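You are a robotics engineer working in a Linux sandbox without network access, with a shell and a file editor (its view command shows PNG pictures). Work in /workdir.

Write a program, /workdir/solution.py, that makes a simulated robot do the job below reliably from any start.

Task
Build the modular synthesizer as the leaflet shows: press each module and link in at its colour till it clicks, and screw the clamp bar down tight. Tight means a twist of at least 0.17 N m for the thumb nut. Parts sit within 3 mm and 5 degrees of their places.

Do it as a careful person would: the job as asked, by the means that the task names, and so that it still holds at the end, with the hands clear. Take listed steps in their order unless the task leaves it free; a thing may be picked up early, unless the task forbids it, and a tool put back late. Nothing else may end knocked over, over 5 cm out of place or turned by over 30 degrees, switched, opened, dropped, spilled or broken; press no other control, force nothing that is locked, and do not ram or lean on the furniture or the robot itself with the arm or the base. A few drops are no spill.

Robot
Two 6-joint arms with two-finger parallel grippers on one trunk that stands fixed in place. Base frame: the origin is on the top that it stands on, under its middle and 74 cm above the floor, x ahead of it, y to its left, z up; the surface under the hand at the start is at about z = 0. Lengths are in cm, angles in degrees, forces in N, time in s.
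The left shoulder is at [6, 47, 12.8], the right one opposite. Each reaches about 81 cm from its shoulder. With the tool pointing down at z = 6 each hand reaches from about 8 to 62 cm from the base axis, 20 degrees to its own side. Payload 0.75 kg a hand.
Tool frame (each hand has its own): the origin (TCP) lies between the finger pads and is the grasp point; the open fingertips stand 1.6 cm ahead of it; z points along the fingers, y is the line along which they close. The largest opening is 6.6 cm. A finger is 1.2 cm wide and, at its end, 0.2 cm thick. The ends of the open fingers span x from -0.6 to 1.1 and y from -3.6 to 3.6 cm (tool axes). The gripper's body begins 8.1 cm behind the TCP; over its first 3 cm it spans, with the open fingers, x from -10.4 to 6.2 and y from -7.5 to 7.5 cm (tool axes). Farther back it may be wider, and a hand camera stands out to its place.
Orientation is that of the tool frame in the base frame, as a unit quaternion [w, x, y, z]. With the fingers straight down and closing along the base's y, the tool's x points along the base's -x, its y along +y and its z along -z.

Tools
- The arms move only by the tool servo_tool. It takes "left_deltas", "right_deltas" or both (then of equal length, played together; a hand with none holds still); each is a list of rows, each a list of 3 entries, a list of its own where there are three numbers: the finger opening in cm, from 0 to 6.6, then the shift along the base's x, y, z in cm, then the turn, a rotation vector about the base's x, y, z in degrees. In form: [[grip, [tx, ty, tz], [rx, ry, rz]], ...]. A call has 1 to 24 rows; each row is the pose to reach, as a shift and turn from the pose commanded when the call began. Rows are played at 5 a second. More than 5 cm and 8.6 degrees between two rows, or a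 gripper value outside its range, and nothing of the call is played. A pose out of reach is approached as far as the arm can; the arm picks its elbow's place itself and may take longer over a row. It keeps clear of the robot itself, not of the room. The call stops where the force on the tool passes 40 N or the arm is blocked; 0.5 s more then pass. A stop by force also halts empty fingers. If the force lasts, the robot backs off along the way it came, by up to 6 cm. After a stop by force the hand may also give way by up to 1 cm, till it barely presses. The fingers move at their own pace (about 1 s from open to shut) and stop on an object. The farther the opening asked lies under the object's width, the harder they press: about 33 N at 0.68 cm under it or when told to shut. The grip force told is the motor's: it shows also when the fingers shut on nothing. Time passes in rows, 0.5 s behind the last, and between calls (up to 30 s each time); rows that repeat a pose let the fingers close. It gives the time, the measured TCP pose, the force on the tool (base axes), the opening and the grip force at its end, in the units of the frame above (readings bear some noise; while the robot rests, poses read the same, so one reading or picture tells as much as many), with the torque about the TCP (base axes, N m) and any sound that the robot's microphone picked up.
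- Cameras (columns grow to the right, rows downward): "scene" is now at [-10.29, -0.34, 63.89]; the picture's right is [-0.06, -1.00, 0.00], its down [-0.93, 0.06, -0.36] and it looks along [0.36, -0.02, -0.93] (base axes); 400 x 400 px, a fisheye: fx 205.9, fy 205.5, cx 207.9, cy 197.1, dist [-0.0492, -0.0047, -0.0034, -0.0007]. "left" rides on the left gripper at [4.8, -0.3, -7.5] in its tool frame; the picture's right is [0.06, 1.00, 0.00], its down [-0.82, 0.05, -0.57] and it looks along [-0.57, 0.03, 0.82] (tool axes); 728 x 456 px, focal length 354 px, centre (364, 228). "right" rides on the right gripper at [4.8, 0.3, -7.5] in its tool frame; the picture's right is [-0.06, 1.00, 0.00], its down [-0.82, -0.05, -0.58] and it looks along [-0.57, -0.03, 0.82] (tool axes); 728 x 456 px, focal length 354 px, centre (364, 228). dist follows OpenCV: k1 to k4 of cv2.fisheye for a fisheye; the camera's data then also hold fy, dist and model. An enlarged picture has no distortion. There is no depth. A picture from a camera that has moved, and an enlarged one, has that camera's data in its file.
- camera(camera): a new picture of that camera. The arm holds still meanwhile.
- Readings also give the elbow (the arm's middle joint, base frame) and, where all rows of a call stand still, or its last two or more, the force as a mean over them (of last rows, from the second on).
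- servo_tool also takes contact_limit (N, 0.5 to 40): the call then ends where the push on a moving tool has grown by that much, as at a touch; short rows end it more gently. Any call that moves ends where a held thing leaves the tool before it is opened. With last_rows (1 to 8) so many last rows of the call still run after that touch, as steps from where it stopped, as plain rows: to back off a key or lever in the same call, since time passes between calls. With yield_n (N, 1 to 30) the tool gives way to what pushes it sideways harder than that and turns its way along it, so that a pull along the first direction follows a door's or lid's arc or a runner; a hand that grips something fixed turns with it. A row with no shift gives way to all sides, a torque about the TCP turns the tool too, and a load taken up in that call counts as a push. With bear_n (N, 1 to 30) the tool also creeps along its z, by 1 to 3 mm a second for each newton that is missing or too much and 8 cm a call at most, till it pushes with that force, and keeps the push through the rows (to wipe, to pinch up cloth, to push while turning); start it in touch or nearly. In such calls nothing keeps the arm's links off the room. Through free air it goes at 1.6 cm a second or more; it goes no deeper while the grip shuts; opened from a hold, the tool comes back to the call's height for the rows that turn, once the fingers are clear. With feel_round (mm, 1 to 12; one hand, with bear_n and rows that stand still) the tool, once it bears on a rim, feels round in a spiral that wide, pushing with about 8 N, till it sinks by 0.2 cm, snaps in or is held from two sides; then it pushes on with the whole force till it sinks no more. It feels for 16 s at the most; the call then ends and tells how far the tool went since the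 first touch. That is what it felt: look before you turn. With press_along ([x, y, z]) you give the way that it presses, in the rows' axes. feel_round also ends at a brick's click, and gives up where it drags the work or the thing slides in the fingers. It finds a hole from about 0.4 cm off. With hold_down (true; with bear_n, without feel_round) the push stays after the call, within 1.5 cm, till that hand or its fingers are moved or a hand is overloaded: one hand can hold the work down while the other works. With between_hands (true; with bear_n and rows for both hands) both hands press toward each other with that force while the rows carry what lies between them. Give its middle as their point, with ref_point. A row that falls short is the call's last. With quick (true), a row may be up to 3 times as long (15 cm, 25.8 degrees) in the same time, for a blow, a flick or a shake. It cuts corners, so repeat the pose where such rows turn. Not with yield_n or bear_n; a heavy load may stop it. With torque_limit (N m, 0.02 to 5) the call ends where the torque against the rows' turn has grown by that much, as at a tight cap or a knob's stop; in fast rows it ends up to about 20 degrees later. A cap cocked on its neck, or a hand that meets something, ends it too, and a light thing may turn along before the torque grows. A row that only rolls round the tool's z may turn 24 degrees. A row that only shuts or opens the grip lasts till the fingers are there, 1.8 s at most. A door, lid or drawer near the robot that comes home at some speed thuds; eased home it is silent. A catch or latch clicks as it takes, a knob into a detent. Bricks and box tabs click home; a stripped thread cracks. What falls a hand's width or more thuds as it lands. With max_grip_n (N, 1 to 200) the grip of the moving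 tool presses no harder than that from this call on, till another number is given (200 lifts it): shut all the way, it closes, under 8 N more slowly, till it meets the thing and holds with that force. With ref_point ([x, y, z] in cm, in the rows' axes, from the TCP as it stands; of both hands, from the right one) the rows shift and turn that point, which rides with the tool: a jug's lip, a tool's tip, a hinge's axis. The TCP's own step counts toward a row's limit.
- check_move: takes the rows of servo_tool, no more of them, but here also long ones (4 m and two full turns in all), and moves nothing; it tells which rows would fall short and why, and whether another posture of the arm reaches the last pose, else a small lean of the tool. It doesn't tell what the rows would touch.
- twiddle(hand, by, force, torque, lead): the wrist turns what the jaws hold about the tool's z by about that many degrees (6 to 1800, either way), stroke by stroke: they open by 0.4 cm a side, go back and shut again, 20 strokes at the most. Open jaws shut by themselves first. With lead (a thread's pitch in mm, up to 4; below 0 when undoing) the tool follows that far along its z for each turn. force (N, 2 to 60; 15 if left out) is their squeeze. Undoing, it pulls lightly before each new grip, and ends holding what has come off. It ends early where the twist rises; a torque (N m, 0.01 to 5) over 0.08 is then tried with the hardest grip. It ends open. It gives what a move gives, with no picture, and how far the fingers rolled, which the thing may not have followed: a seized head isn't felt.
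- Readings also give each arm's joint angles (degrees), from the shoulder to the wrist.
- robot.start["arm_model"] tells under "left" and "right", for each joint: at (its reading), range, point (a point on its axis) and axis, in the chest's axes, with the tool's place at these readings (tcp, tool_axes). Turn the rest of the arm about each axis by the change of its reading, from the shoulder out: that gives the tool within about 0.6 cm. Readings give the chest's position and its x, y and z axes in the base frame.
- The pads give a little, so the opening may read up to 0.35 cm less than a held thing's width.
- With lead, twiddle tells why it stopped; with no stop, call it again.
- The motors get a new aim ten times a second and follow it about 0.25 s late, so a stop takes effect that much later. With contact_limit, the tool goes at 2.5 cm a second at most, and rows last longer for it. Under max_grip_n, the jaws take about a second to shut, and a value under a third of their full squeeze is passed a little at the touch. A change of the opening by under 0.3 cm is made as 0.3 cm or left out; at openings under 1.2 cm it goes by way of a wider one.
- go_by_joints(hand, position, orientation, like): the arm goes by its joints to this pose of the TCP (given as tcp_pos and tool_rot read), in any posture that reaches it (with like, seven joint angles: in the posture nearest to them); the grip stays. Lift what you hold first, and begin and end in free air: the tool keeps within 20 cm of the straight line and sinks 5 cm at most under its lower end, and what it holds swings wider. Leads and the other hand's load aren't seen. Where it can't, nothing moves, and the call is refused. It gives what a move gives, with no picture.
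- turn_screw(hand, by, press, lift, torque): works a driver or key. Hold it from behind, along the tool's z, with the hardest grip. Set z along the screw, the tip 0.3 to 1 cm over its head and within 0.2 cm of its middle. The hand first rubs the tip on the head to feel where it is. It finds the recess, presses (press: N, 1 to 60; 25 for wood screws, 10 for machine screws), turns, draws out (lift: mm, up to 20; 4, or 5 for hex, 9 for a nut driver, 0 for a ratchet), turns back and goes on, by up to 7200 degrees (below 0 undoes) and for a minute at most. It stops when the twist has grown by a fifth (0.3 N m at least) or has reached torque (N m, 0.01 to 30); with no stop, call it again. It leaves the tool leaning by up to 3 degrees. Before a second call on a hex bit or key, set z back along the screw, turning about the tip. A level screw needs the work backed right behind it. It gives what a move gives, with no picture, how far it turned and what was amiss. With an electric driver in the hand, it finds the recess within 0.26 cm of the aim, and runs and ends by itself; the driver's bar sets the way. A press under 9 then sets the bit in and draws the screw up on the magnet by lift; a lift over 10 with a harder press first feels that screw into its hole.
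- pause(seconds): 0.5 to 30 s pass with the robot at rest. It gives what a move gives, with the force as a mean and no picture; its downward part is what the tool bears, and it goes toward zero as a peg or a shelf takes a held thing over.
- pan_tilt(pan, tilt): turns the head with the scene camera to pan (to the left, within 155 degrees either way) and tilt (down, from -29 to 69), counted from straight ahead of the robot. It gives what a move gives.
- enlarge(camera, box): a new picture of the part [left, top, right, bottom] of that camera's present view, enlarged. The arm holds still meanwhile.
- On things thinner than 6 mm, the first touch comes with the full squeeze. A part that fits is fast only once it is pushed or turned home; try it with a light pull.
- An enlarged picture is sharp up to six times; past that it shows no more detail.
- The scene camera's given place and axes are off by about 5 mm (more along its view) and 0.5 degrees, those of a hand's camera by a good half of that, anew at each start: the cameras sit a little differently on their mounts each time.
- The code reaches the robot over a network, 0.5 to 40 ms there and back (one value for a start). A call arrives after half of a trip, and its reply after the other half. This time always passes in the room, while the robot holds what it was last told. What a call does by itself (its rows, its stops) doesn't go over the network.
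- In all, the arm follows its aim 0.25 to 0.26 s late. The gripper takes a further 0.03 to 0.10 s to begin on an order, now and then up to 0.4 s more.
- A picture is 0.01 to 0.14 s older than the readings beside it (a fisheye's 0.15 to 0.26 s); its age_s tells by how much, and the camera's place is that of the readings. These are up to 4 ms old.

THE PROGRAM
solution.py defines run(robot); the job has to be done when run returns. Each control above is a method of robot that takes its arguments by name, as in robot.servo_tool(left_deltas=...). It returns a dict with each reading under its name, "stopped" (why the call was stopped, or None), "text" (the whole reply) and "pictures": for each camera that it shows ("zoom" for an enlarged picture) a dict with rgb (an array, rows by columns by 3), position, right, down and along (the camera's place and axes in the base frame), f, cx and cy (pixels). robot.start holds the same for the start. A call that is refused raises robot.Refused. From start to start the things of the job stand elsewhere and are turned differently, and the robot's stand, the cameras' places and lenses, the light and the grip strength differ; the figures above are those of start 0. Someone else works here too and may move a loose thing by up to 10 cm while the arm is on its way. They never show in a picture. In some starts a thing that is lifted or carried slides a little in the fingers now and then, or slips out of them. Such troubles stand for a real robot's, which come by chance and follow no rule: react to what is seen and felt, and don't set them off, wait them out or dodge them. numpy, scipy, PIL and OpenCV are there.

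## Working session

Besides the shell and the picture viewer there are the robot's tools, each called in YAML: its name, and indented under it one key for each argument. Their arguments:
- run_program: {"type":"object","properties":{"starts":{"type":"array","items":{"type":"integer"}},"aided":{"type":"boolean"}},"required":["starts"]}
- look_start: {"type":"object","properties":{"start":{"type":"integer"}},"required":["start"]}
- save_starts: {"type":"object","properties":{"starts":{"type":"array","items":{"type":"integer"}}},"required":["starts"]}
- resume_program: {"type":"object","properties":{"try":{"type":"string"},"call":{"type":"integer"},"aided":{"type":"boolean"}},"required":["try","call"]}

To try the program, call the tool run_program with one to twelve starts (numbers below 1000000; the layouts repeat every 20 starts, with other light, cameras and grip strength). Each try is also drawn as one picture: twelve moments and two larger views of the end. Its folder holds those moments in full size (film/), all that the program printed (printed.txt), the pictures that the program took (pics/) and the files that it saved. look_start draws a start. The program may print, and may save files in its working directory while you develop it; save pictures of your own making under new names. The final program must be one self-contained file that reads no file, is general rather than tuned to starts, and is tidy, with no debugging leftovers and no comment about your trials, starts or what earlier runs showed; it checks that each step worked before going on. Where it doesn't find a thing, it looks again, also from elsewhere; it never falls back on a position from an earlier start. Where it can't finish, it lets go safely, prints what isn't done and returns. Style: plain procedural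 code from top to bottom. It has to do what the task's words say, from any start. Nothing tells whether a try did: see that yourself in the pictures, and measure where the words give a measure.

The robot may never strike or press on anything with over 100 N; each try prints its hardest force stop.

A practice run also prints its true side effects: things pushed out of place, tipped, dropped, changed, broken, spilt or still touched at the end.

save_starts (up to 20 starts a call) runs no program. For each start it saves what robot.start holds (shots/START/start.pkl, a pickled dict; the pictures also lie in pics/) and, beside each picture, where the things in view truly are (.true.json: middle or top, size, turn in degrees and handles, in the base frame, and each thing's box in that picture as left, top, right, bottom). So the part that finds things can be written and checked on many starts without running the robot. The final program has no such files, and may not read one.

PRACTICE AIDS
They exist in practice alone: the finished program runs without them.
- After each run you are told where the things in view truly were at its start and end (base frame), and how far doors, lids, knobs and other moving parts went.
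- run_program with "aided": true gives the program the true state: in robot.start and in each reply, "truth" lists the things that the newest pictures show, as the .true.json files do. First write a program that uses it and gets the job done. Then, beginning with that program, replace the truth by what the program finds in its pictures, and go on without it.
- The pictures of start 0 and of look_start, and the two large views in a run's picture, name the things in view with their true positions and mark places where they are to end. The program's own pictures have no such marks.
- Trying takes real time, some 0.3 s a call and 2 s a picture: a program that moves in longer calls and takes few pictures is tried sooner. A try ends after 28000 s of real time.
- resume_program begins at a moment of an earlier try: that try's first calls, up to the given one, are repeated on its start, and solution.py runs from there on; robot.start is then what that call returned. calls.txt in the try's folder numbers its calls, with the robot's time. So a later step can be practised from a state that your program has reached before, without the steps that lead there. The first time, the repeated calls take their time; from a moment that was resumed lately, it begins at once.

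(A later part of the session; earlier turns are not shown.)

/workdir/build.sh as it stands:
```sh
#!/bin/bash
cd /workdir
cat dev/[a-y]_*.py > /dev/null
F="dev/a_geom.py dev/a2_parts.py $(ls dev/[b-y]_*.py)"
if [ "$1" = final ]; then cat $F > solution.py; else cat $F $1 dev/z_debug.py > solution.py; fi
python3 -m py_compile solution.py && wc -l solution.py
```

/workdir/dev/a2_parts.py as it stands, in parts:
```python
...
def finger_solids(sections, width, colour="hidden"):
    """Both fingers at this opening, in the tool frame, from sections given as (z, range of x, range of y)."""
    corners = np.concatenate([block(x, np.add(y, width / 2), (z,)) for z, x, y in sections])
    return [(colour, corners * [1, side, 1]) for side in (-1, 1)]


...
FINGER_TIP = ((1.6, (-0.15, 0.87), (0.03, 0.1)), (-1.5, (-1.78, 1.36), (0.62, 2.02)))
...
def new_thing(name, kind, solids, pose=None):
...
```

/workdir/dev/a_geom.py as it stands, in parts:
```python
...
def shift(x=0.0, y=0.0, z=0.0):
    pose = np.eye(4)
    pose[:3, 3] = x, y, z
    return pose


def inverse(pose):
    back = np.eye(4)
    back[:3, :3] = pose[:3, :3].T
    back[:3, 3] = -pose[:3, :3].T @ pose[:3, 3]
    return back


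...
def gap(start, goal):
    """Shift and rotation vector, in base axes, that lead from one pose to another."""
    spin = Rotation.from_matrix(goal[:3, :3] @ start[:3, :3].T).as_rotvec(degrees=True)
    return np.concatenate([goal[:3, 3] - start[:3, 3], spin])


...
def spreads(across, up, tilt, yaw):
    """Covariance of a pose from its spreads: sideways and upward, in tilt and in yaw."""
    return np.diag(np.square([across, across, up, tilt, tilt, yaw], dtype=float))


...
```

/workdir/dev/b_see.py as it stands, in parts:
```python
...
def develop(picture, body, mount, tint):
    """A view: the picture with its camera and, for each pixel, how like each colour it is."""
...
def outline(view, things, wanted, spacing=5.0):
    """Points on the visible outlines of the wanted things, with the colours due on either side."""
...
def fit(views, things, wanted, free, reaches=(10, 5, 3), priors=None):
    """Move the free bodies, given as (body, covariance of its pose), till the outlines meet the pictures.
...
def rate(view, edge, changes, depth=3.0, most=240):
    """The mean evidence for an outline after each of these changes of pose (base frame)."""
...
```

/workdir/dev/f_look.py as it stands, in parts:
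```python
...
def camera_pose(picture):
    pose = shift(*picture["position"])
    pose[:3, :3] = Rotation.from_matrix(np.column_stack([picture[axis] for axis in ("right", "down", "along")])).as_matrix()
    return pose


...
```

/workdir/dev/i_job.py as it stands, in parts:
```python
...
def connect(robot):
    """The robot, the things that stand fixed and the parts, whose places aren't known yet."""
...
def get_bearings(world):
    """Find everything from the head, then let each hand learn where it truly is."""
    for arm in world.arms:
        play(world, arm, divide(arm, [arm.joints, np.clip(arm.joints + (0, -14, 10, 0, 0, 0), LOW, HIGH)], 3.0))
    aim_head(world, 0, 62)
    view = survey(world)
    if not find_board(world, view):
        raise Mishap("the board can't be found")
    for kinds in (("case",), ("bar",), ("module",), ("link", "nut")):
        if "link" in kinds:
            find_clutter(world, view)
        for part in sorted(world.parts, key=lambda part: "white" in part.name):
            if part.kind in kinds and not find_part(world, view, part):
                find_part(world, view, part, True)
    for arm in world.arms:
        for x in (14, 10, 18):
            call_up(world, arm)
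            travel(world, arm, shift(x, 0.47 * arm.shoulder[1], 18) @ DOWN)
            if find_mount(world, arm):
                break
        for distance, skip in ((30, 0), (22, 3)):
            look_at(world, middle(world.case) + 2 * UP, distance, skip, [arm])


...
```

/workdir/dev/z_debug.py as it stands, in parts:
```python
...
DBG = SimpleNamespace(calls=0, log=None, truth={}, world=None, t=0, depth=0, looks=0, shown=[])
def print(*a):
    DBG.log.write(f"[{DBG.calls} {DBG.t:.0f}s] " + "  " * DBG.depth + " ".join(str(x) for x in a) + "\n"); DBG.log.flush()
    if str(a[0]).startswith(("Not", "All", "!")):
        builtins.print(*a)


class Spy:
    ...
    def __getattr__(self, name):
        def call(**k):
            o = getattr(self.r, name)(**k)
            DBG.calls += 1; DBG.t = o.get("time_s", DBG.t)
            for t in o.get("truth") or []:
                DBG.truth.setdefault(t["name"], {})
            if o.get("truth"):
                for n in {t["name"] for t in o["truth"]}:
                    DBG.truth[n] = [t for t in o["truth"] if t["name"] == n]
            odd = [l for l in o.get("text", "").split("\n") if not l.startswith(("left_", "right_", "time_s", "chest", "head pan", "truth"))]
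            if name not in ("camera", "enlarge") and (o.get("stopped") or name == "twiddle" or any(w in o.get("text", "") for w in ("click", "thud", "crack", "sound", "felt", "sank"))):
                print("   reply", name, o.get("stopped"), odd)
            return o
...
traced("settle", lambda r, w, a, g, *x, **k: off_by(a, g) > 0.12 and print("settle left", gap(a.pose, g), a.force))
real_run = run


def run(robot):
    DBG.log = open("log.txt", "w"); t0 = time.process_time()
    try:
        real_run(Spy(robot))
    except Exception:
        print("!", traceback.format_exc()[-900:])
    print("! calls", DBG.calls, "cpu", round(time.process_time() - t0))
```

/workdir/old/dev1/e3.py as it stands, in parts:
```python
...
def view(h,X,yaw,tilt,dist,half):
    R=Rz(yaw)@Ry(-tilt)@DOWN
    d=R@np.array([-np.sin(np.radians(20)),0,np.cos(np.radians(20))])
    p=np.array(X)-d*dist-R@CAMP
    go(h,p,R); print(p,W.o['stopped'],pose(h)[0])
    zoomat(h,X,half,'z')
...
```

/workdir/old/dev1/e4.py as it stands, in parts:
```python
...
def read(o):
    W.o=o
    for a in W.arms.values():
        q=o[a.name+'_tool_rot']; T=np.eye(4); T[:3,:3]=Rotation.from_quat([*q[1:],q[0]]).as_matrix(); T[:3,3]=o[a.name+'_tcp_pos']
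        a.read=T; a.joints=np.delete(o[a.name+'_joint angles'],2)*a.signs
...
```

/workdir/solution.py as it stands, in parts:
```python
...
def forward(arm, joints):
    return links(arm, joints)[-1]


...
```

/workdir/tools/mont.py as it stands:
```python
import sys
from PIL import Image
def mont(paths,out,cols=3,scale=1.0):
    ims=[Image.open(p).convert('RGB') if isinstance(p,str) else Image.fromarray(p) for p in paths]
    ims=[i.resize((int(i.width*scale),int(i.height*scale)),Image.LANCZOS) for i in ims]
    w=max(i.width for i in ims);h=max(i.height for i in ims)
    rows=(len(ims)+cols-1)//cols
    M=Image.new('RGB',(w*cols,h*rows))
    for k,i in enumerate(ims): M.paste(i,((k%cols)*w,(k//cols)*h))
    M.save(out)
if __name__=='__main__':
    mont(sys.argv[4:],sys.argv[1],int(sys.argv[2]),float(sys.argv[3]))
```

View /workdir/view/a.png

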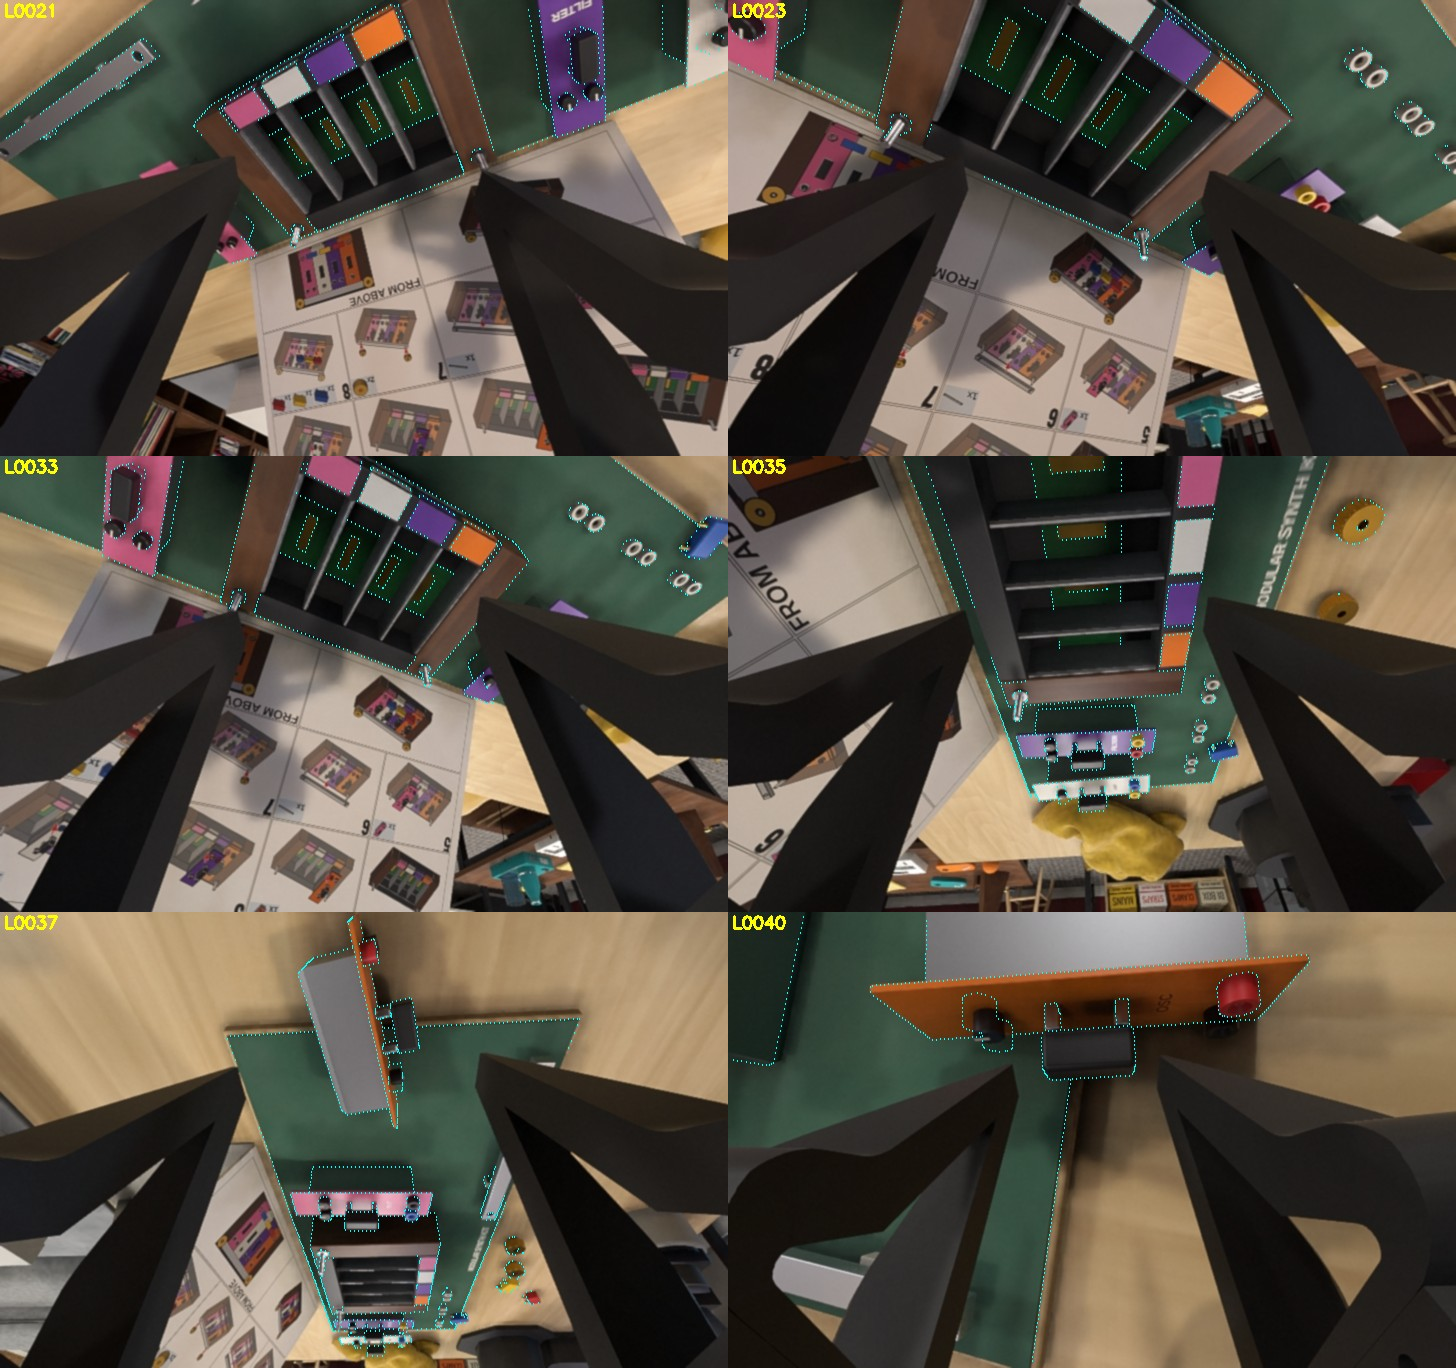

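```bash
cd /workdir; sed -i 's/g_plan.): exec/g_plan'"'"','"'"'h_handle'"'"','"'"'i_job'"'"'): exec/' tools/vis.py; ls runs/009_start2/pics; cat runs/009_start2/pics/016_left.json; cat /tmp/fing2.py | head -60
```

```text
000_left.json
000_left.png
000_right.json
000_right.png
000_scene.json
000_scene.png
005_scene.json
005_scene.png
008_zoom.json
008_zoom.png
009_zoom.json
009_zoom.png
010_zoom.json
010_zoom.png
011_zoom.json
011_zoom.png
012_zoom.json
012_zoom.png
013_zoom.json
013_zoom.png
016_left.json
016_left.png
018_left.json
018_left.png
020_left.json
020_left.png
023_left.json
023_left.png
025_left.json
025_left.png
031_right.json
031_right.png
033_right.json
033_right.png
035_right.json
035_right.png
038_right.json
038_right.png
040_right.json
040_right.png
043_right.json
043_right.png
047_right.json
047_right.png
{"position": [8.93, 21.67, 25.53], "right": [-0.0593, 0.9978, 0.0306], "down": [0.8062, 0.0297, 0.5908], "along": [0.5886, 0.0598, -0.8062], "f": 353.8, "cx": 364.0, "cy": 228.0, "age_s": 0.043}exec(open('tools/vis.py').read())
from scipy.optimize import least_squares
D=pickle.load(open('/tmp/fing.pkl','rb'))
def proj(M,c,X):
    s=apply(inverse(M),X); return s[:,:2]/s[:,2:]*c['f']+[c['cx']-.5,c['cy']-.5]
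def lines(p,w):
    x0,x1,yi,t,X0,X1,Y0,Y1,dx=p; out=[]
    for s in(-1,1):
        P=np.array([[X1,Y1,-1.5],[x1,t,1.6],[x1,yi,1.6],[x0,yi,1.6],[X0,Y0,-1.5]]); P[:,1]=(P[:,1]+w/2)*s; P[:,0]+=dx*s
        out+=[P[[0,1]],P[[2,3]],P[[3,4]]]
    return out
pts={}
for k,(g,M,c,w) in D.items():
    dark=np.median(g[210:230,170:190]); m=(g<dark+28).astype(np.uint8); m=cv2.morphologyEx(m,cv2.MORPH_OPEN,np.ones((3,3),np.uint8))
    n,lab=cv2.connectedComponents(m); m=np.isin(lab,[lab[260,170],lab[260,560]]).astype(np.uint8)
    C=np.concatenate([c_[:,0] for c_ in cv2.findContours(m,cv2.RETR_LIST,cv2.CHAIN_APPROX_NONE)[0]])
    C=C[(C[:,1]>120)&(C[:,1]<300)&(C[:,0]>170)&(C[:,0]<560)]
    gs=cv2.GaussianBlur(g.astype(np.float32),(0,0),.8); gx=cv2.Sobel(gs,5,1,0)/8; gy=cv2.Sobel(gs,5,0,1)/8; mag=np.hypot(gx,gy)
    N=unit(np.column_stack([gx[C[:,1],C[:,0]],gy[C[:,1],C[:,0]]])); st=np.arange(-2,3.01,.25)
    pr=cv2.remap(mag,(C+st[:,None,None]*N).astype(np.float32),None,cv2.INTER_CUBIC); pts[k]=C+st[pr.argmax(0)][:,None]*N
def dist(k,p,x):
    g,M,c,w=D[k]; M=moved(M,x); d=[]
    for l in lines(p,w):
        a,b=proj(M,c,l); u=unit(b-a); t=np.clip((pts[k]-a)@u,0,size(b-a)); d.append(np.linalg.norm(pts[k]-a-t[:,None]*u,axis=1))
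    return np.min(d,0)
p=np.array([-.35,.85,0,.25,-1.6,2.0,.17,1.4,0]); X={k:np.zeros(6) for k in D}; pr=np.array([.3]*3+[.3]*3)
for it,sc in enumerate((10,3,1,1)):
    for k in D: X[k]=least_squares(lambda x:np.r_[np.sqrt(np.log1p((dist(k,p,x)/sc)**2))*.5,x/pr],X[k]).x
    ks=list(D)
    def f(z):
        return np.concatenate([np.r_[np.sqrt(np.log1p((dist(k,z[:9],X[k]+np.r_[z[9:],0,0,0])/sc)**2))*.5,(X[k][:3]+z[9:])/.3] for k in ks]+[(z[:9]-[-.35,.85,0,.25,-1.6,2.0,.17,1.4,0])/[.3,.3,.02,.2,.5,.5,.1,.3,.2]])
    z=least_squares(f,np.r_[p,0,0,0]).x; p=z[:9]
    for k in D: X[k][:3]+=z[9:]
    print(p,z[9:])
for k in D: print(k,X[k],round(float(np.median(dist(k,p,X[k]))),2))
print(np.mean(list(X.values()),0),np.std(list(X.values()),0))
pickle.dump(X,open('/tmp/mounts.pkl','wb'))
```

```bash
cd /workdir; cat > tools/vis.py <<'E'
import os; os.environ['OMP_NUM_THREADS']='1'; os.environ['OPENBLAS_NUM_THREADS']='1'
import pickle,sys,json,time,copy,glob
sys.path.insert(0,'/workdir/tools')
from mont import mont
for f in ['/workdir/dev/a_geom.py','/workdir/dev/a2_parts.py']+sorted(glob.glob('/workdir/dev/[b-y]_*.py')): exec(open(f).read())
np.set_printoptions(precision=2,suppress=True,linewidth=160)
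def cam_pose(p): return camera_pose(p)
def read_pose(o,h):
    q=o[h+'_tool_rot']; T=np.eye(4); T[:3,:3]=Rotation.from_quat([*q[1:],q[0]]).as_matrix(); T[:3,3]=o[h+'_tcp_pos']; return T
def load_pic(f):
    p=json.load(open(f[:-4]+'.json')); p['rgb']=cv2.imread(f)[...,::-1].copy(); return p
def mkview(p,body=None,mount=np.eye(4),tint=np.ones(3)):
    return develop(p,body or SimpleNamespace(pose=cam_pose(p)),mount,tint)
def draw(view,things,wanted=None,scale=1,spacing=4):
    o=outline(view,things,wanted or things,spacing)
    im=cv2.resize(view.rgb.clip(0,255).astype(np.uint8),None,fx=scale,fy=scale,interpolation=cv2.INTER_CUBIC)
    for u in o.pixels:
        x,y=np.round((u+.5)*scale-.5).astype(int); im[y,x]=(0,255,255); im[min(y+1,len(im)-1),x]=(0,255,255)
    return im
def mkworld(s=0):
    return connect(SimpleNamespace(start=pickle.load(open(f'/workdir/shots/{s}/start.pkl','rb'))))
def truth_of(L,name):
    key={'case':'synthesizer case','board':'board','leaflet':'leaflet'}.get(name,'nut' if 'nut' in name else name.split()[0]+(' shorting' if 'link' in name else ' '))
    return list({tuple(t['centre']):t for l in L for t in (l.get('truth') or []) if key in t['name']}.values())
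E
cat > /tmp/m.py <<'E'
exec(open('tools/vis.py').read())
w=mkworld(2); ims=[]
for arm,f in zip(w.arms,('016_left','031_right')):
    p=load_pic(f'runs/009_start2/pics/{f}.png')
    roots = finger_solids(((-1.0, (-2, 2), (0.3, 2.2)), (-3.0, (-3, 2), (0.3, 3))), arm.width)
    tips = new_thing("fingers", "fingers", finger_solids(FINGER_TIP, arm.width, "black") + roots, np.eye(4))
    camera=SimpleNamespace(pose=arm.mount); view=mkview(p,camera)
    ims.append(draw(view,[tips]))
    changes = np.array([shift(*step) for step in itertools.product(np.arange(-1, 1.01, 0.12), repeat=3)])
    camera.pose = inverse(changes[rate(view, outline(view, [], [tips]), changes).argmax()]) @ camera.pose
    fit([view], [], [tips], [(camera, spreads(0.3, 0.3, 0.3, 0.3))], (8, 4, 3), [arm.mount])
    ims.append(draw(view,[tips])); print(tips.sighted,tips.match,gap(arm.mount,camera.pose))
mont(ims,'view/a.png',2)
E
python3 /tmp/m.py
```

```text
76 0.6052631578947368 [ 0.15  0.14  0.35 -0.01  0.01 -0.04]
75 0.6266666666666667 [-0.18  0.23 -0.09  0.08 -0.02 -0.15]
```

View /workdir/view/a.png

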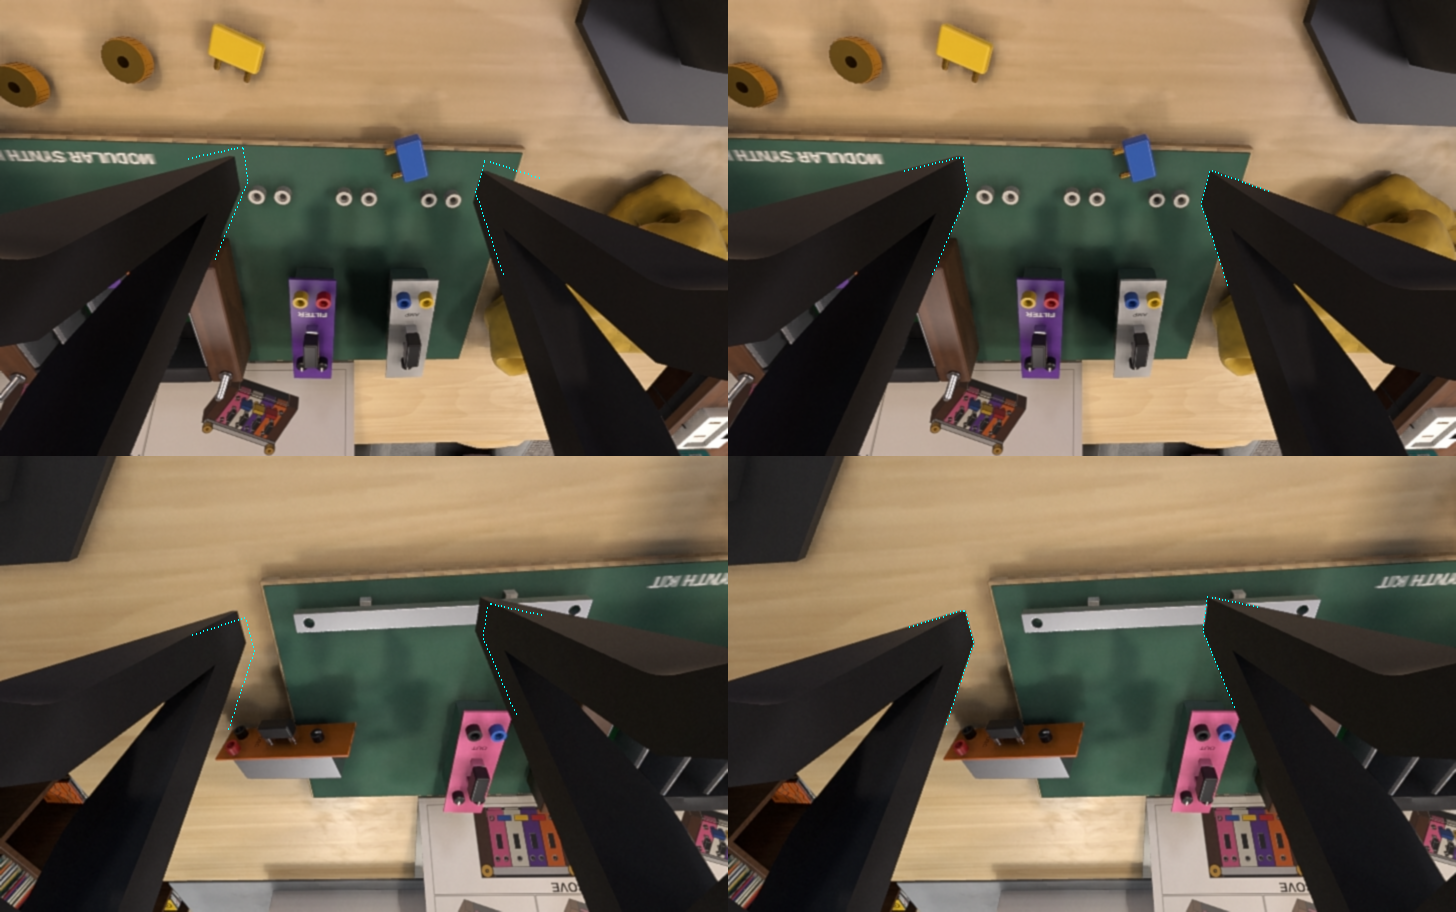

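```bash
cd /workdir; sed -i 's/FINGER_TIP, arm.width, "black"/FINGER_TIP, arm.width, "hole"/' /tmp/m.py dev/f_look.py; python3 /tmp/m.py; sed -n 38,60p runs/009_start2/calls.txt
```

```text
76 0.8552631578947368 [ 0.13  0.13  0.35  0.05 -0.   -0.16]
75 0.8 [-0.19  0.23 -0.08  0.08 -0.01 -0.17]
38 64.3 s servo_tool
39 69.6 s servo_tool
40 69.6 s camera
41 70.7 s servo_tool
42 71.6 s servo_tool
43 72.6 s servo_tool
44 73.5 s servo_tool
45 74.4 s servo_tool
46 75.5 s servo_tool
```

View /workdir/runs/009_start2/film.png

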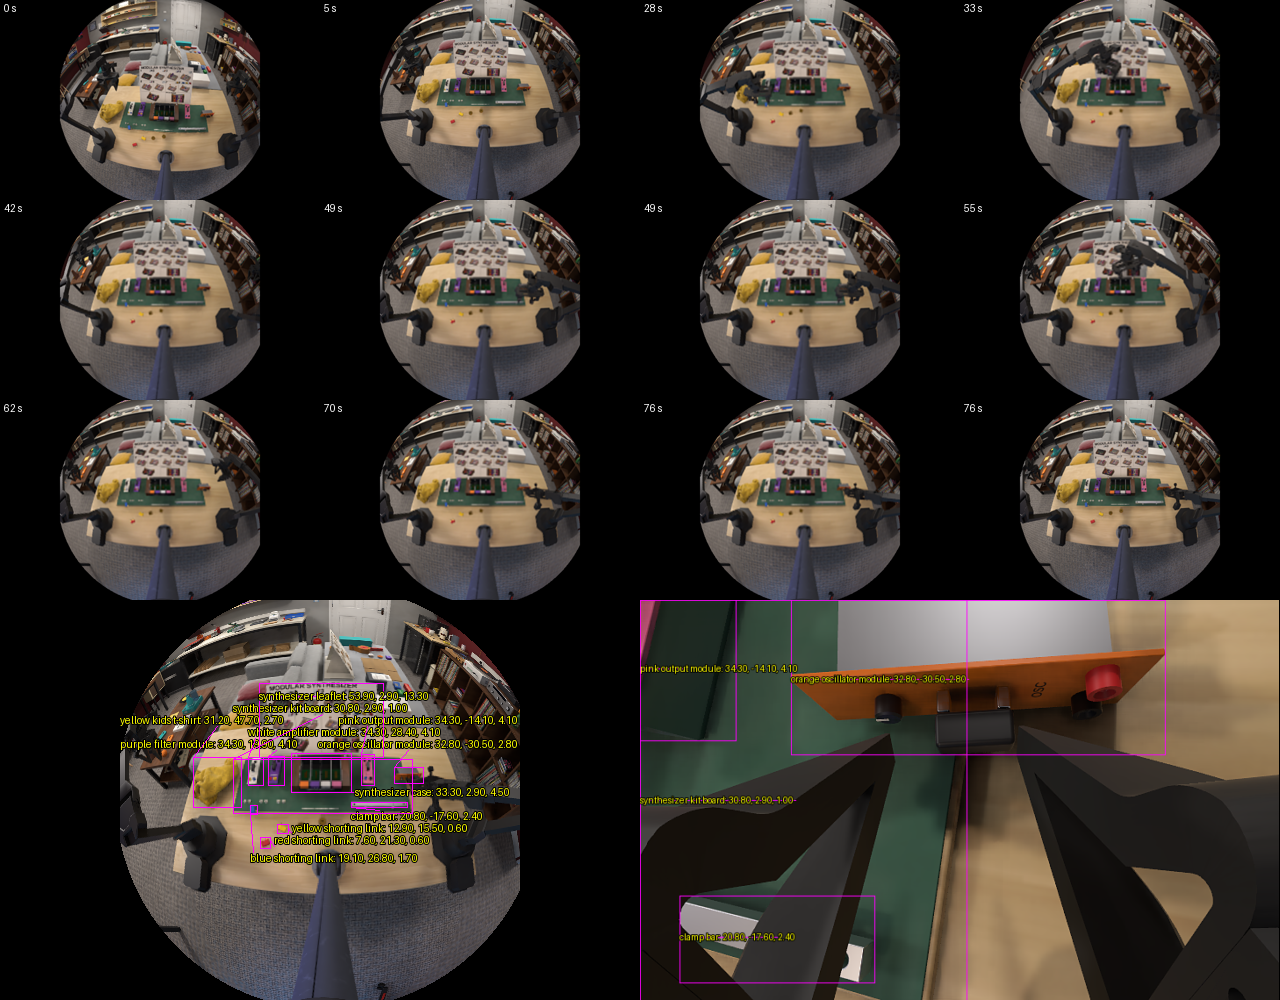

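```bash
cd /workdir; python3 - <<'E'
p='dev/z_debug.py'; s=open(p).read()
s=s.replace('''real_run = run
''','''real_play = play


def play(world, arm, path, *a, **k):
    before = arm.joints
    r = real_play(world, arm, path, *a, **k)
    DBG.moves.write(f"[{DBG.calls}] {arm.name[0]} n{len(path)} q {arm.joints} want {path[-1] - before} left {path[-1] - arm.joints} = {gap(forward(arm, arm.joints), forward(arm, path[-1]))} F {arm.force} w {arm.width} {r or ''} {DBG.odd}\\n"); DBG.moves.flush()
    return r


real_run = run
''').replace('''DBG.log = open("log.txt", "w");''','''DBG.log, DBG.moves = open("log.txt", "w"), open("moves.txt", "w");''').replace('''            if name not in ("camera"''','''            DBG.odd = [l for l in odd if l.strip()] if name == "servo_tool" else ""
            if name not in ("camera"''').replace("traceback.format_exc()[-900:]","''.join(l for l in traceback.format_exc().splitlines(True) if l.startswith(('  File','<run','Val','Typ','Ind','Key','Att','Nam','Ref','num','Zer')) and ', in g' not in l).replace('File \"solution.py\", line','')[-500:]")
open(p,'w').write(s)
p='dev/i_job.py'; s=open(p).read()
s=s.replace("for x in (14, 10, 18):","for x in (9, 6, 13):")
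open(p,'w').write(s)
E
./build.sh
```

```text
1508 solution.py
```

run_program:
  starts: [2]
  aided: true

```text
start 2: the program ran to its end; ended at 76 s after 45 calls; force stops 0; side effects: none; picture: runs/010_start2/film.png
truly, at the start (base frame, cm): synthesizer case middle [33.3, 2.9, 4.5], turned -90.0 degrees; clamp bar middle [20.8, -17.6, 2.4], turned -90.0 degrees; orange oscillator module middle [32.8, -30.5, 2.8], turned -64.0 degrees; purple filter module middle [34.3, 19.9, 4.1], turned -92.0 degrees; white amplifier module middle [34.3, 28.4, 4.1], turned -88.0 degrees; pink output module middle [34.3, -14.1, 4.1], turned -93.0 degrees; thumb nut middle [13.4, 9.1, 0.8], turned -69.0 degrees; thumb nut middle [15.1, 2.1, 0.8], turned -45.0 degrees; red shorting link middle [7.6, 21.3, 0.6], turned -63.0 degrees; yellow shorting link middle [12.9, 15.5, 0.6], turned -111.0 degrees; blue shorting link middle [19.1, 26.8, 1.7], turned -161.0 degrees; yellow kids t-shirt middle [31.2, 47.7, 2.7], its own corners (two of the hem, then the upper outer ends) [[24.3, 49.2, 0.1], [37.8, 58.7, 0.7], [38.8, 45.0, 0.2], [31.0, 46.4, 0.1]], the middle of its top edge [37.4, 44.9, 0.6], 20% lying open; synthesizer kit board middle [30.8, 2.9, 1.0], turned -90.0 degrees; stickers stock case middle [73.5, -25.0, 4.0], turned 0.0 degrees; synthesizer leaflet middle [53.9, 2.9, 13.3], turned -90.0 degrees
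truly, at the end (base frame, cm): synthesizer case middle [33.3, 2.9, 4.5], turned -90.0 degrees; clamp bar middle [20.8, -17.6, 2.4], turned -90.0 degrees; orange oscillator module middle [32.8, -30.5, 2.8], turned -64.0 degrees; purple filter module middle [34.3, 19.9, 4.1], turned -92.0 degrees; white amplifier module middle [34.3, 28.4, 4.1], turned -88.0 degrees; pink output module middle [34.3, -14.1, 4.1], turned -93.0 degrees; red shorting link middle [7.6, 21.3, 0.6], turned -63.0 degrees; yellow shorting link middle [12.9, 15.5, 0.6], turned -111.0 degrees; blue shorting link middle [19.1, 26.8, 1.7], turned -161.0 degrees; yellow kids t-shirt middle [31.2, 47.7, 2.7], its own corners (two of the hem, then the upper outer ends) [[24.3, 49.2, 0.1], [37.8, 58.7, 0.7], [38.8, 45.0, 0.2], [31.0, 46.4, 0.1]], the middle of its top edge [37.4, 44.9, 0.6], 20% lying open; synthesizer kit board middle [30.8, 2.9, 1.0], turned -90.0 degrees; synthesizer leaflet middle [53.9, 2.9, 13.3], turned -90.0 degrees
!    1505, in run
   1395, in run
   1293, in carry
   1242, in pick
   1232, in home_in
   835, in settle
<run_path>.Mishap: the right hand didn't get there

! calls 45 cpu 19
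```

```bash
cd /workdir/runs/010_start2; cut -c1-330 moves.txt | tail -30; grep mount log.txt
```

```text
[1] l n3 q [-25.86 -27.6  102.98   0.22 101.29 -25.7 ] want [  0. -14.  10.   0.   0.   0.] left [ 0.35  0.15  0.69 -0.2  -0.48  0.19] = [ 0.08  0.03 -0.41 -0.01  0.4   0.11] F [ 3.2 -3.3  4.5] w 6.61  ["left joints allow a turn about the tool's z of: [200.0, -150.0]"]
[2] r n3 q [ -0.12 -18.12 109.4    0.25  85.86  -0.59] want [  0. -14.  10.   0.   0.   0.] left [ 0.08  0.47 -0.14 -0.25 -0.21  0.33] = [ 0.2  -0.05 -0.15 -0.23  0.12 -0.23] F [6.2 1.5 4.2] w 6.61  ["right joints allow a turn about the tool's z of: [170.0, -170.0]"]
[6] l n8 q [ 29.9  -25.84 102.53  -0.7  104.89  29.96] want [55.71  1.05 -1.31 -0.16  3.75 55.68] left [ 0.   -1.03 -0.59  0.7   0.04 -0.05] = [-0.28  0.11  0.67  1.37 -1.03  0.23] F [-3.9 -3.6 -5.3] w 6.61  ["left joints allow a turn about the tool's z of: [140.0, -200.0]"]
[7] r n7 q [-30.14 -27.24 101.87   0.16 105.33 -30.1 ] want [-29.72  -8.62  -7.7   -0.25  19.07 -29.36] left [ 0.25  0.37  0.07 -0.16 -0.4   0.2 ] = [ 0.22 -0.09 -0.17 -0.11  0.11  0.  ] F [ 0.6  2.  -5.7] w 6.61  ["right joints allow a turn about the tool's z of: [200.0, -140.0]"]
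[14] l n18 q [-84.37 -18.65 118.54   1.46  82.04 -85.05] want [-113.08    6.14   16.95    0.7   -24.67 -113.14] left [ 1.19 -0.99  0.84 -1.46 -1.78  1.87] = [ 0.03 -0.16 -0.01 -2.06  1.26 -0.46] F [ 1.2 -0.2  3.5] w 6.61  ["left joints allow a turn about the tool's z of: [260.0, -90.0]"]
[16] l n10 q [-65.11  12.59  70.32   5.3   90.38 -34.66] want [ 18.79  30.43 -48.02   4.34   7.5   49.84] left [-0.47 -0.81  0.21  0.5  -0.85 -0.56] = [-0.14 -0.15  0.56 -1.18 -1.01  0.06] F [-4.5  9.5 -5.3] w 6.61  ["left joints allow a turn about the tool's z of: [210.0, -140.0]"]
[18] l n12 q [-69.73  36.42  45.94  14.45  98.68 -99.13] want [ -3.73  23.28 -24.06   7.13   7.63 -64.21] left [ 0.89 -0.55  0.32 -2.01 -0.67  0.27] = [ 0.15  0.01  0.18 -1.47  1.56  0.21] F [-3.4 11.4 -3. ] w 6.61  ["left joints allow a turn about the tool's z of: [270.0, -70.0]"]
[21] l n33 q [ 30.84 -26.75  99.6    1.06 107.76  28.75] want [ 99.43 -64.32  57.17 -11.73   4.98 127.48] left [-1.13 -1.15  3.5   1.66 -4.1  -0.4 ] = [ 0.23  0.33 -1.33  2.3  -0.7  -0.41] F [5.3 1.5 5.2] w 6.61  ["left joints allow a turn about the tool's z of: [140.0, -200.0]"]
[22] r n18 q [ 82.21 -18.99 119.3   -0.97  80.83  82.94] want [113.51   7.74  18.15  -0.15 -25.18 113.35] left [ 0.97 -0.67  0.1   0.97 -0.57  0.23] = [-0.74  0.19  0.24  1.26  0.8   0.57] F [1.5 1.  3.6] w 6.61  ["right joints allow a turn about the tool's z of: [90.0, -250.0]"]
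[24] r n12 q [68.44 23.88 54.59 -5.52 95.06 37.06] want [-13.72  42.47 -65.5   -5.25  14.   -45.41] left [ 0.06 -0.4  -0.79 -0.71 -0.23  0.48] = [ 0.25  0.09  0.82  1.13 -1.13 -0.55] F [ -5.6 -13.5  -6.9] w 6.61  ["right joints allow a turn about the tool's z of: [130.0, -210.0]"]
[26] r n12 q [ 56.23  30.47  56.33   7.09  85.84 -34.07] want [-11.54   5.45   3.54  10.58 -10.84 -70.84] left [ 0.66 -1.14  1.8  -2.03 -1.62  0.29] = [ 0.01 -0.16  0.02 -0.33 -2.16  0.1 ] F [-1.  -0.2  3.3] w 6.61  ["right joints allow a turn about the tool's z of: [210.0, -140.0]"]
[28] r n15 q [ 15.46 -13.92 115.93  10.71  74.78 -78.04] want [-40.35 -43.71  60.97   2.78 -12.85 -43.33] left [ 0.42  0.67  1.38 -0.84 -1.79  0.64] = [ 0.02 -0.09 -1.09 -0.93  0.16 -0.34] F [6.4 3.6 1.4] w 6.61  ["right joints allow a turn about the tool's z of: [250.0, -90.0]"]
[30] r n3 q [ 15.39 -14.   116.06  10.78  74.65 -78.15] want [0. 0. 0. 0. 0. 0.] left [ 0.07  0.08 -0.13 -0.07  0.13  0.11] = [ 0.01  0.02  0.02 -0.08  0.08  0.01] F [6.22 2.72 2.23] w 4.0  ["right joints allow a turn about the tool's z of: [250.0, -90.0]"]
[31] r n22 q [ 44.16 -24.99 159.96 -62.78  15.52 -86.11] want [ 30.67  -9.3   43.59 -79.02 -57.96  -0.54] left [ 1.9   1.69 -0.32 -5.46  1.17  7.41] = [ 0.02  0.42 -0.28 -0.13 -0.16 -0.63] F [6.1 2.4 1.1] w 4.0  ["right joints allow a turn about the tool's z of: [260.0, 0.0]"]
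[33] r n2 q [ 45.32 -21.39 159.95 -72.28  15.99 -74.43] want [ 1.37  2.43 -0.17 -9.66  0.75 11.42] left [ 0.2  -1.17 -0.16 -0.17  0.28 -0.26] = [ 0.18  0.18  0.63  0.51 -1.15  0.35] F [-2.7 -5.8  0.2] w 4.0  ["right joints allow a turn about the tool's z of: [250.0, 0.0]"]
[34] r n2 q [ 45.85 -23.3  159.74 -72.5   16.65 -74.66] want [ 0.2  -1.17 -0.16 -0.17  0.28 -0.26] left [-0.33  0.74  0.05  0.05 -0.38 -0.03] = [-0.05 -0.09 -0.37 -0.29  0.68 -0.09] F [-0.7 -0.7 -3.6] w 4.0  ["right joints allow a turn about the tool's z of: [250.0, -10.0]"]
[35] r n2 q [ 45.68 -21.94 159.68 -72.16  16.03 -74.94] want [-0.33  0.74  0.05  0.05 -0.38 -0.03] left [-0.16 -0.62  0.11 -0.29  0.23  0.25] = [ 0.1  -0.12  0.24  0.22 -0.51 -0.29] F [-5.5 -1.9 -0.3] w 4.0  ["right joints allow a turn about the tool's z of: [250.0, 0.0]"]
[36] r n2 q [ 45.63 -23.22 159.67 -71.88  16.99 -74.61] want [-0.16 -0.62  0.11 -0.29  0.23  0.25] left [-0.11  0.65  0.12 -0.57 -0.72 -0.07] = [-0.13  0.1  -0.33 -0.36  0.45  0.84] F [2.5 3.4 0.1] w 4.0  ["right joints allow a turn about the tool's z of: [250.0, 0.0]"]
[37] r n2 q [ 45.17 -21.73 159.72 -73.15  15.17 -74.52] want [-0.11  0.65  0.12 -0.57 -0.72 -0.07] left [ 0.36 -0.83  0.07  0.7   1.1  -0.17] = [ 0.05 -0.19  0.3   0.   -0.56 -0.74] F [-0.7  1.8  0.9] w 4.0  ["right joints allow a turn about the tool's z of: [250.0, 0.0]"]
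[38] r n2 q [ 45.98 -22.88 159.79 -72.88  17.15 -74.03] want [ 0.36 -0.83  0.07  0.7   1.1  -0.17] left [-0.46  0.32 -0.    0.43 -0.88 -0.66] = [-0.05  0.07 -0.18  0.19  0.54  0.31] F [ 3.9  1.4 -0.6] w 4.0  ["right joints allow a turn about the tool's z of: [250.0, 0.0]"]
[40] r n2 q [ 45.77 -22.16 160.   -73.62  15.83 -73.98] want [-0.33  0.33  0.1  -0.2  -0.82 -0.01] left [-0.12 -0.39 -0.12  0.54  0.5  -0.05] = [ 0.15 -0.13  0.21  0.24 -0.26 -0.81] F [-0.5  1.9  2.2] w 4.0  ["right joints allow a turn about the tool's z of: [250.0, 0.0]"]
[41] r n2 q [ 45.32 -23.01 159.98 -72.27  16.41 -74.62] want [-0.12 -0.39 -0.12  0.54  0.5  -0.05] left [ 0.33  0.46 -0.09 -0.81 -0.08  0.58] = [-0.04  0.18 -0.11 -0.24  0.03  0.53] F [-1.3 -0.1 -2.3] w 4.0  ["right joints allow a turn about the tool's z of: [250.0, 0.0]"]
[42] r n2 q [ 45.82 -21.74 159.76 -73.33  16.41 -73.04] want [ 0.33  0.46 -0.09 -0.81 -0.08  0.58] left [-0.17 -0.81  0.13  0.25 -0.08 -1.  ] = [ 0.03 -0.03  0.28  0.07 -0.56  0.45] F [-4.2 -4.8 -1.4] w 4.0  ["right joints allow a turn about the tool's z of: [250.0, 0.0]"]
[43] r n2 q [ 45.68 -23.53 159.82 -74.33  16.09 -73.26] want [-0.17 -0.81  0.13  0.25 -0.08 -1.  ] left [-0.03  0.98  0.07  1.25  0.24 -0.77] = [-0.16 -0.24 -0.57 -0.79  1.09 -0.52] F [2.8 4.9 1.3] w 4.0  ["right joints allow a turn about the tool's z of: [250.0, 0.0]"]
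[44] r n2 q [ 45.38 -21.56 159.78 -72.4   16.8  -74.97] want [-0.03  0.98  0.07  1.25  0.24 -0.77] left [ 0.27 -0.99  0.11 -0.68 -0.47  0.93] = [-0.04  0.32  0.43  1.2  -0.6   0.36] F [-0.6  0.3  2.8] w 4.0  ["right joints allow a turn about the tool's z of: [250.0, 0.0]"]
[45] r n2 q [ 45.69 -23.59 159.79 -72.22  15.67 -74.64] want [ 0.27 -0.99  0.11 -0.68 -0.47  0.93] left [-0.04  1.04  0.1  -0.86  0.66  0.6 ] = [ 0.02 -0.34 -0.48 -1.32  0.33 -0.31] F [ 4.8  4.2 -0.9] w 4.0  ["right joints allow a turn about the tool's z of: [250.0, 0.0]"]
[15 27s]   mount left True [ 4.94 -0.16 -7.21]
[23 46s]   mount right True [ 4.63  0.41 -7.59]
```

```bash
cd /workdir; python3 - <<'E'
exec(open('tools/vis.py').read())
L=pickle.load(open('runs/008_start2/log.pkl','rb'))
print(type(L[0]), L[0].keys() if isinstance(L[0],dict) else L[0])
print(L[6])
E
grep -n "def note" -A6 runs/008_start2/solution.py; grep -n "def play" -A14 runs/008_start2/solution.py
```

```text
<class 'dict'> dict_keys(['tag', 'o', 'arms'])
{'tag': 'j0', 'o': {'stopped': None, 'text': "time_s: 12.3\nleft_tcp_pos: [26.09, 56.03, 30.21]\nleft_tool_rot: [0.001, 0.001, 1.0, -0.004]\nleft_contact_force: [3.4, 1.1, 2.8]\nleft_ft_torque: [0.04, 0.02, 0.07]\nleft_width: 6.61\nleft_grip_force: 0.0\nleft_joint angles: [-24.6, -24.3, 0.0, 99.6, 0.5, 104.9, -24.6]\nleft_elbow: [-0.31, 44.11, 42.59]\nright_tcp_pos: [27.87, -8.21, 19.94]\nright_tool_rot: [0.004, 0.0, 1.0, -0.009]\nright_contact_force: [-3.8, -7.4, -4.5]\nright_ft_torque: [0.02, 0.04, 0.07]\nright_width: 6.61\nright_grip_force: 0.0\nright_joint angles: [61.0, 17.7, 0.0, 71.7, -0.9, 91.4, 61.0]\nright_elbow: [13.19, -34.12, 39.6]\nright joints allow a turn about the tool's z of: [110.0, -230.0]\nchest position: [0.02, 0.01, 12.8]\nchest axes: [[1.0, 0.0, 0.0],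 [0.0, 1.0, 0.0], [0.0, 0.0, 1.0]]\nhead pan, tilt: [3.3, 49.0]", 'time_s': 12.3, 'left_tcp_pos': [26.09, 56.03, 30.21], 'left_tool_rot': [0.001, 0.001, 1.0, -0.004], 'left_contact_force': [3.4, 1.1, 2.8], 'left_ft_torque': [0.04, 0.02, 0.07], 'left_width': 6.61, 'left_grip_force': 0.0, 'left_joint angles': [-24.6, -24.3, 0.0, 99.6, 0.5, 104.9, -24.6], 'left_elbow': [-0.31, 44.11, 42.59], 'right_tcp_pos': [27.87, -8.21, 19.94], 'right_tool_rot': [0.004, 0.0, 1.0, -0.009], 'right_contact_force': [-3.8, -7.4, -4.5], 'right_ft_torque': [0.02, 0.04, 0.07], 'right_width': 6.61, 'right_grip_force': 0.0, 'right_joint angles': [61.0, 17.7, 0.0, 71.7, -0.9, 91.4, 61.0], 'right_elbow': [13.19, -34.12, 39.6], "right joints allow a turn about the tool's z of": [110.0, -230.0], 'chest position': [0.02, 0.01, 12.8], 'chest axes': [[1.0, 0.0, 0.0], [0.0, 1.0, 0.0], [0.0, 0.0, 1.0]], 'head pan, tilt': [3.3, 49.0]}, 'arms': {'left': {'aim': array([[-1.,  0., -0., 26.],
       [ 0.,  1., -0., 56.],
       [ 0., -0., -1., 30.],
       [ 0.,  0.,  0.,  1.]]), 'read': array([[-1.  ,  0.  ,  0.  , 26.09],
       [ 0.  ,  1.  , -0.01, 56.03],
       [-0.  , -0.01, -1.  , 30.21],
       [ 0.  ,  0.  ,  0.  ,  1.  ]]), 'joints': array([ 24.6, -24.3,  99.6,  -0.5, 104.9,  24.6])}, 'right': {'aim': array([[-1.  , -0.01,  0.  , 27.73],
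       [-0.01,  1.  ,  0.  , -7.85],
       [-0.  ,  0.  , -1.  , 20.  ],
       [ 0.  ,  0.  ,  0.  ,  1.  ]]), 'read': array([[-1.  ,  0.  ,  0.01, 27.87],
       [-0.  ,  1.  , -0.02, -8.21],
       [-0.01, -0.02, -1.  , 19.94],
       [ 0.  ,  0.  ,  0.  ,  1.  ]]), 'joints': array([61. , 17.7, 71.7, -0.9, 91.4, 61. ])}}}
191:def note(tag,**kw):
192-    W.log.append(dict(tag=tag,o={k:v for k,v in W.o.items() if k not in('pictures','truth')},arms={h:dict(aim=a.aim.copy(),read=a.read.copy(),joints=a.joints.copy()) for h,a in W.arms.items()},**kw))
193-def fish(p,X):
194-    X=np.atleast_2d(X)-p['position']; c=np.stack([X@p['right'],X@p['down'],X@p['along']],-1)
195-    r=np.hypot(c[:,0],c[:,1]); t=np.arctan2(r,c[:,2]); k=p['dist']
196-    td=t*(1+k[0]*t**2+k[1]*t**4+k[2]*t**6+k[3]*t**8)
197-    return np.stack([p['f']*td*c[:,0]/r+p['cx'],p['fy']*td*c[:,1]/r+p['cy']],-1)
173:def play(a,poses,**kw):
174-    for i in range(0,len(poses),24):
175-        ch=poses[i:i+24]; g=[gap(a.aim,p) for p in ch]
176-        read(W.robot.servo_tool(**{a.name+'_deltas':[[a.grip,x[:3].tolist(),x[3:].tolist()] for x in g]},**kw))
177-        a.aim=ch[-1]
178-        if W.o['stopped']: print('STOP',W.o['stopped']); a.aim=a.read.copy(); return
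179-def jmove(a,q1):
180-    q0=solve(a,a.aim); n=1
181-    while True:
182-        P=[forward(a,q0+(q1-q0)*k/n) for k in range(n+1)]
183-        G=np.array([gap(p,r) for p,r in zip(P,P[1:])])
184-        if np.linalg.norm(G[:,:3],axis=1).max()<3.5 and np.linalg.norm(G[:,3:],axis=1).max()<8: break
185-        n+=1
186-    play(a,P[1:]+[P[-1]]*2)
187-def snap(cam,box=None,tag=''):
```

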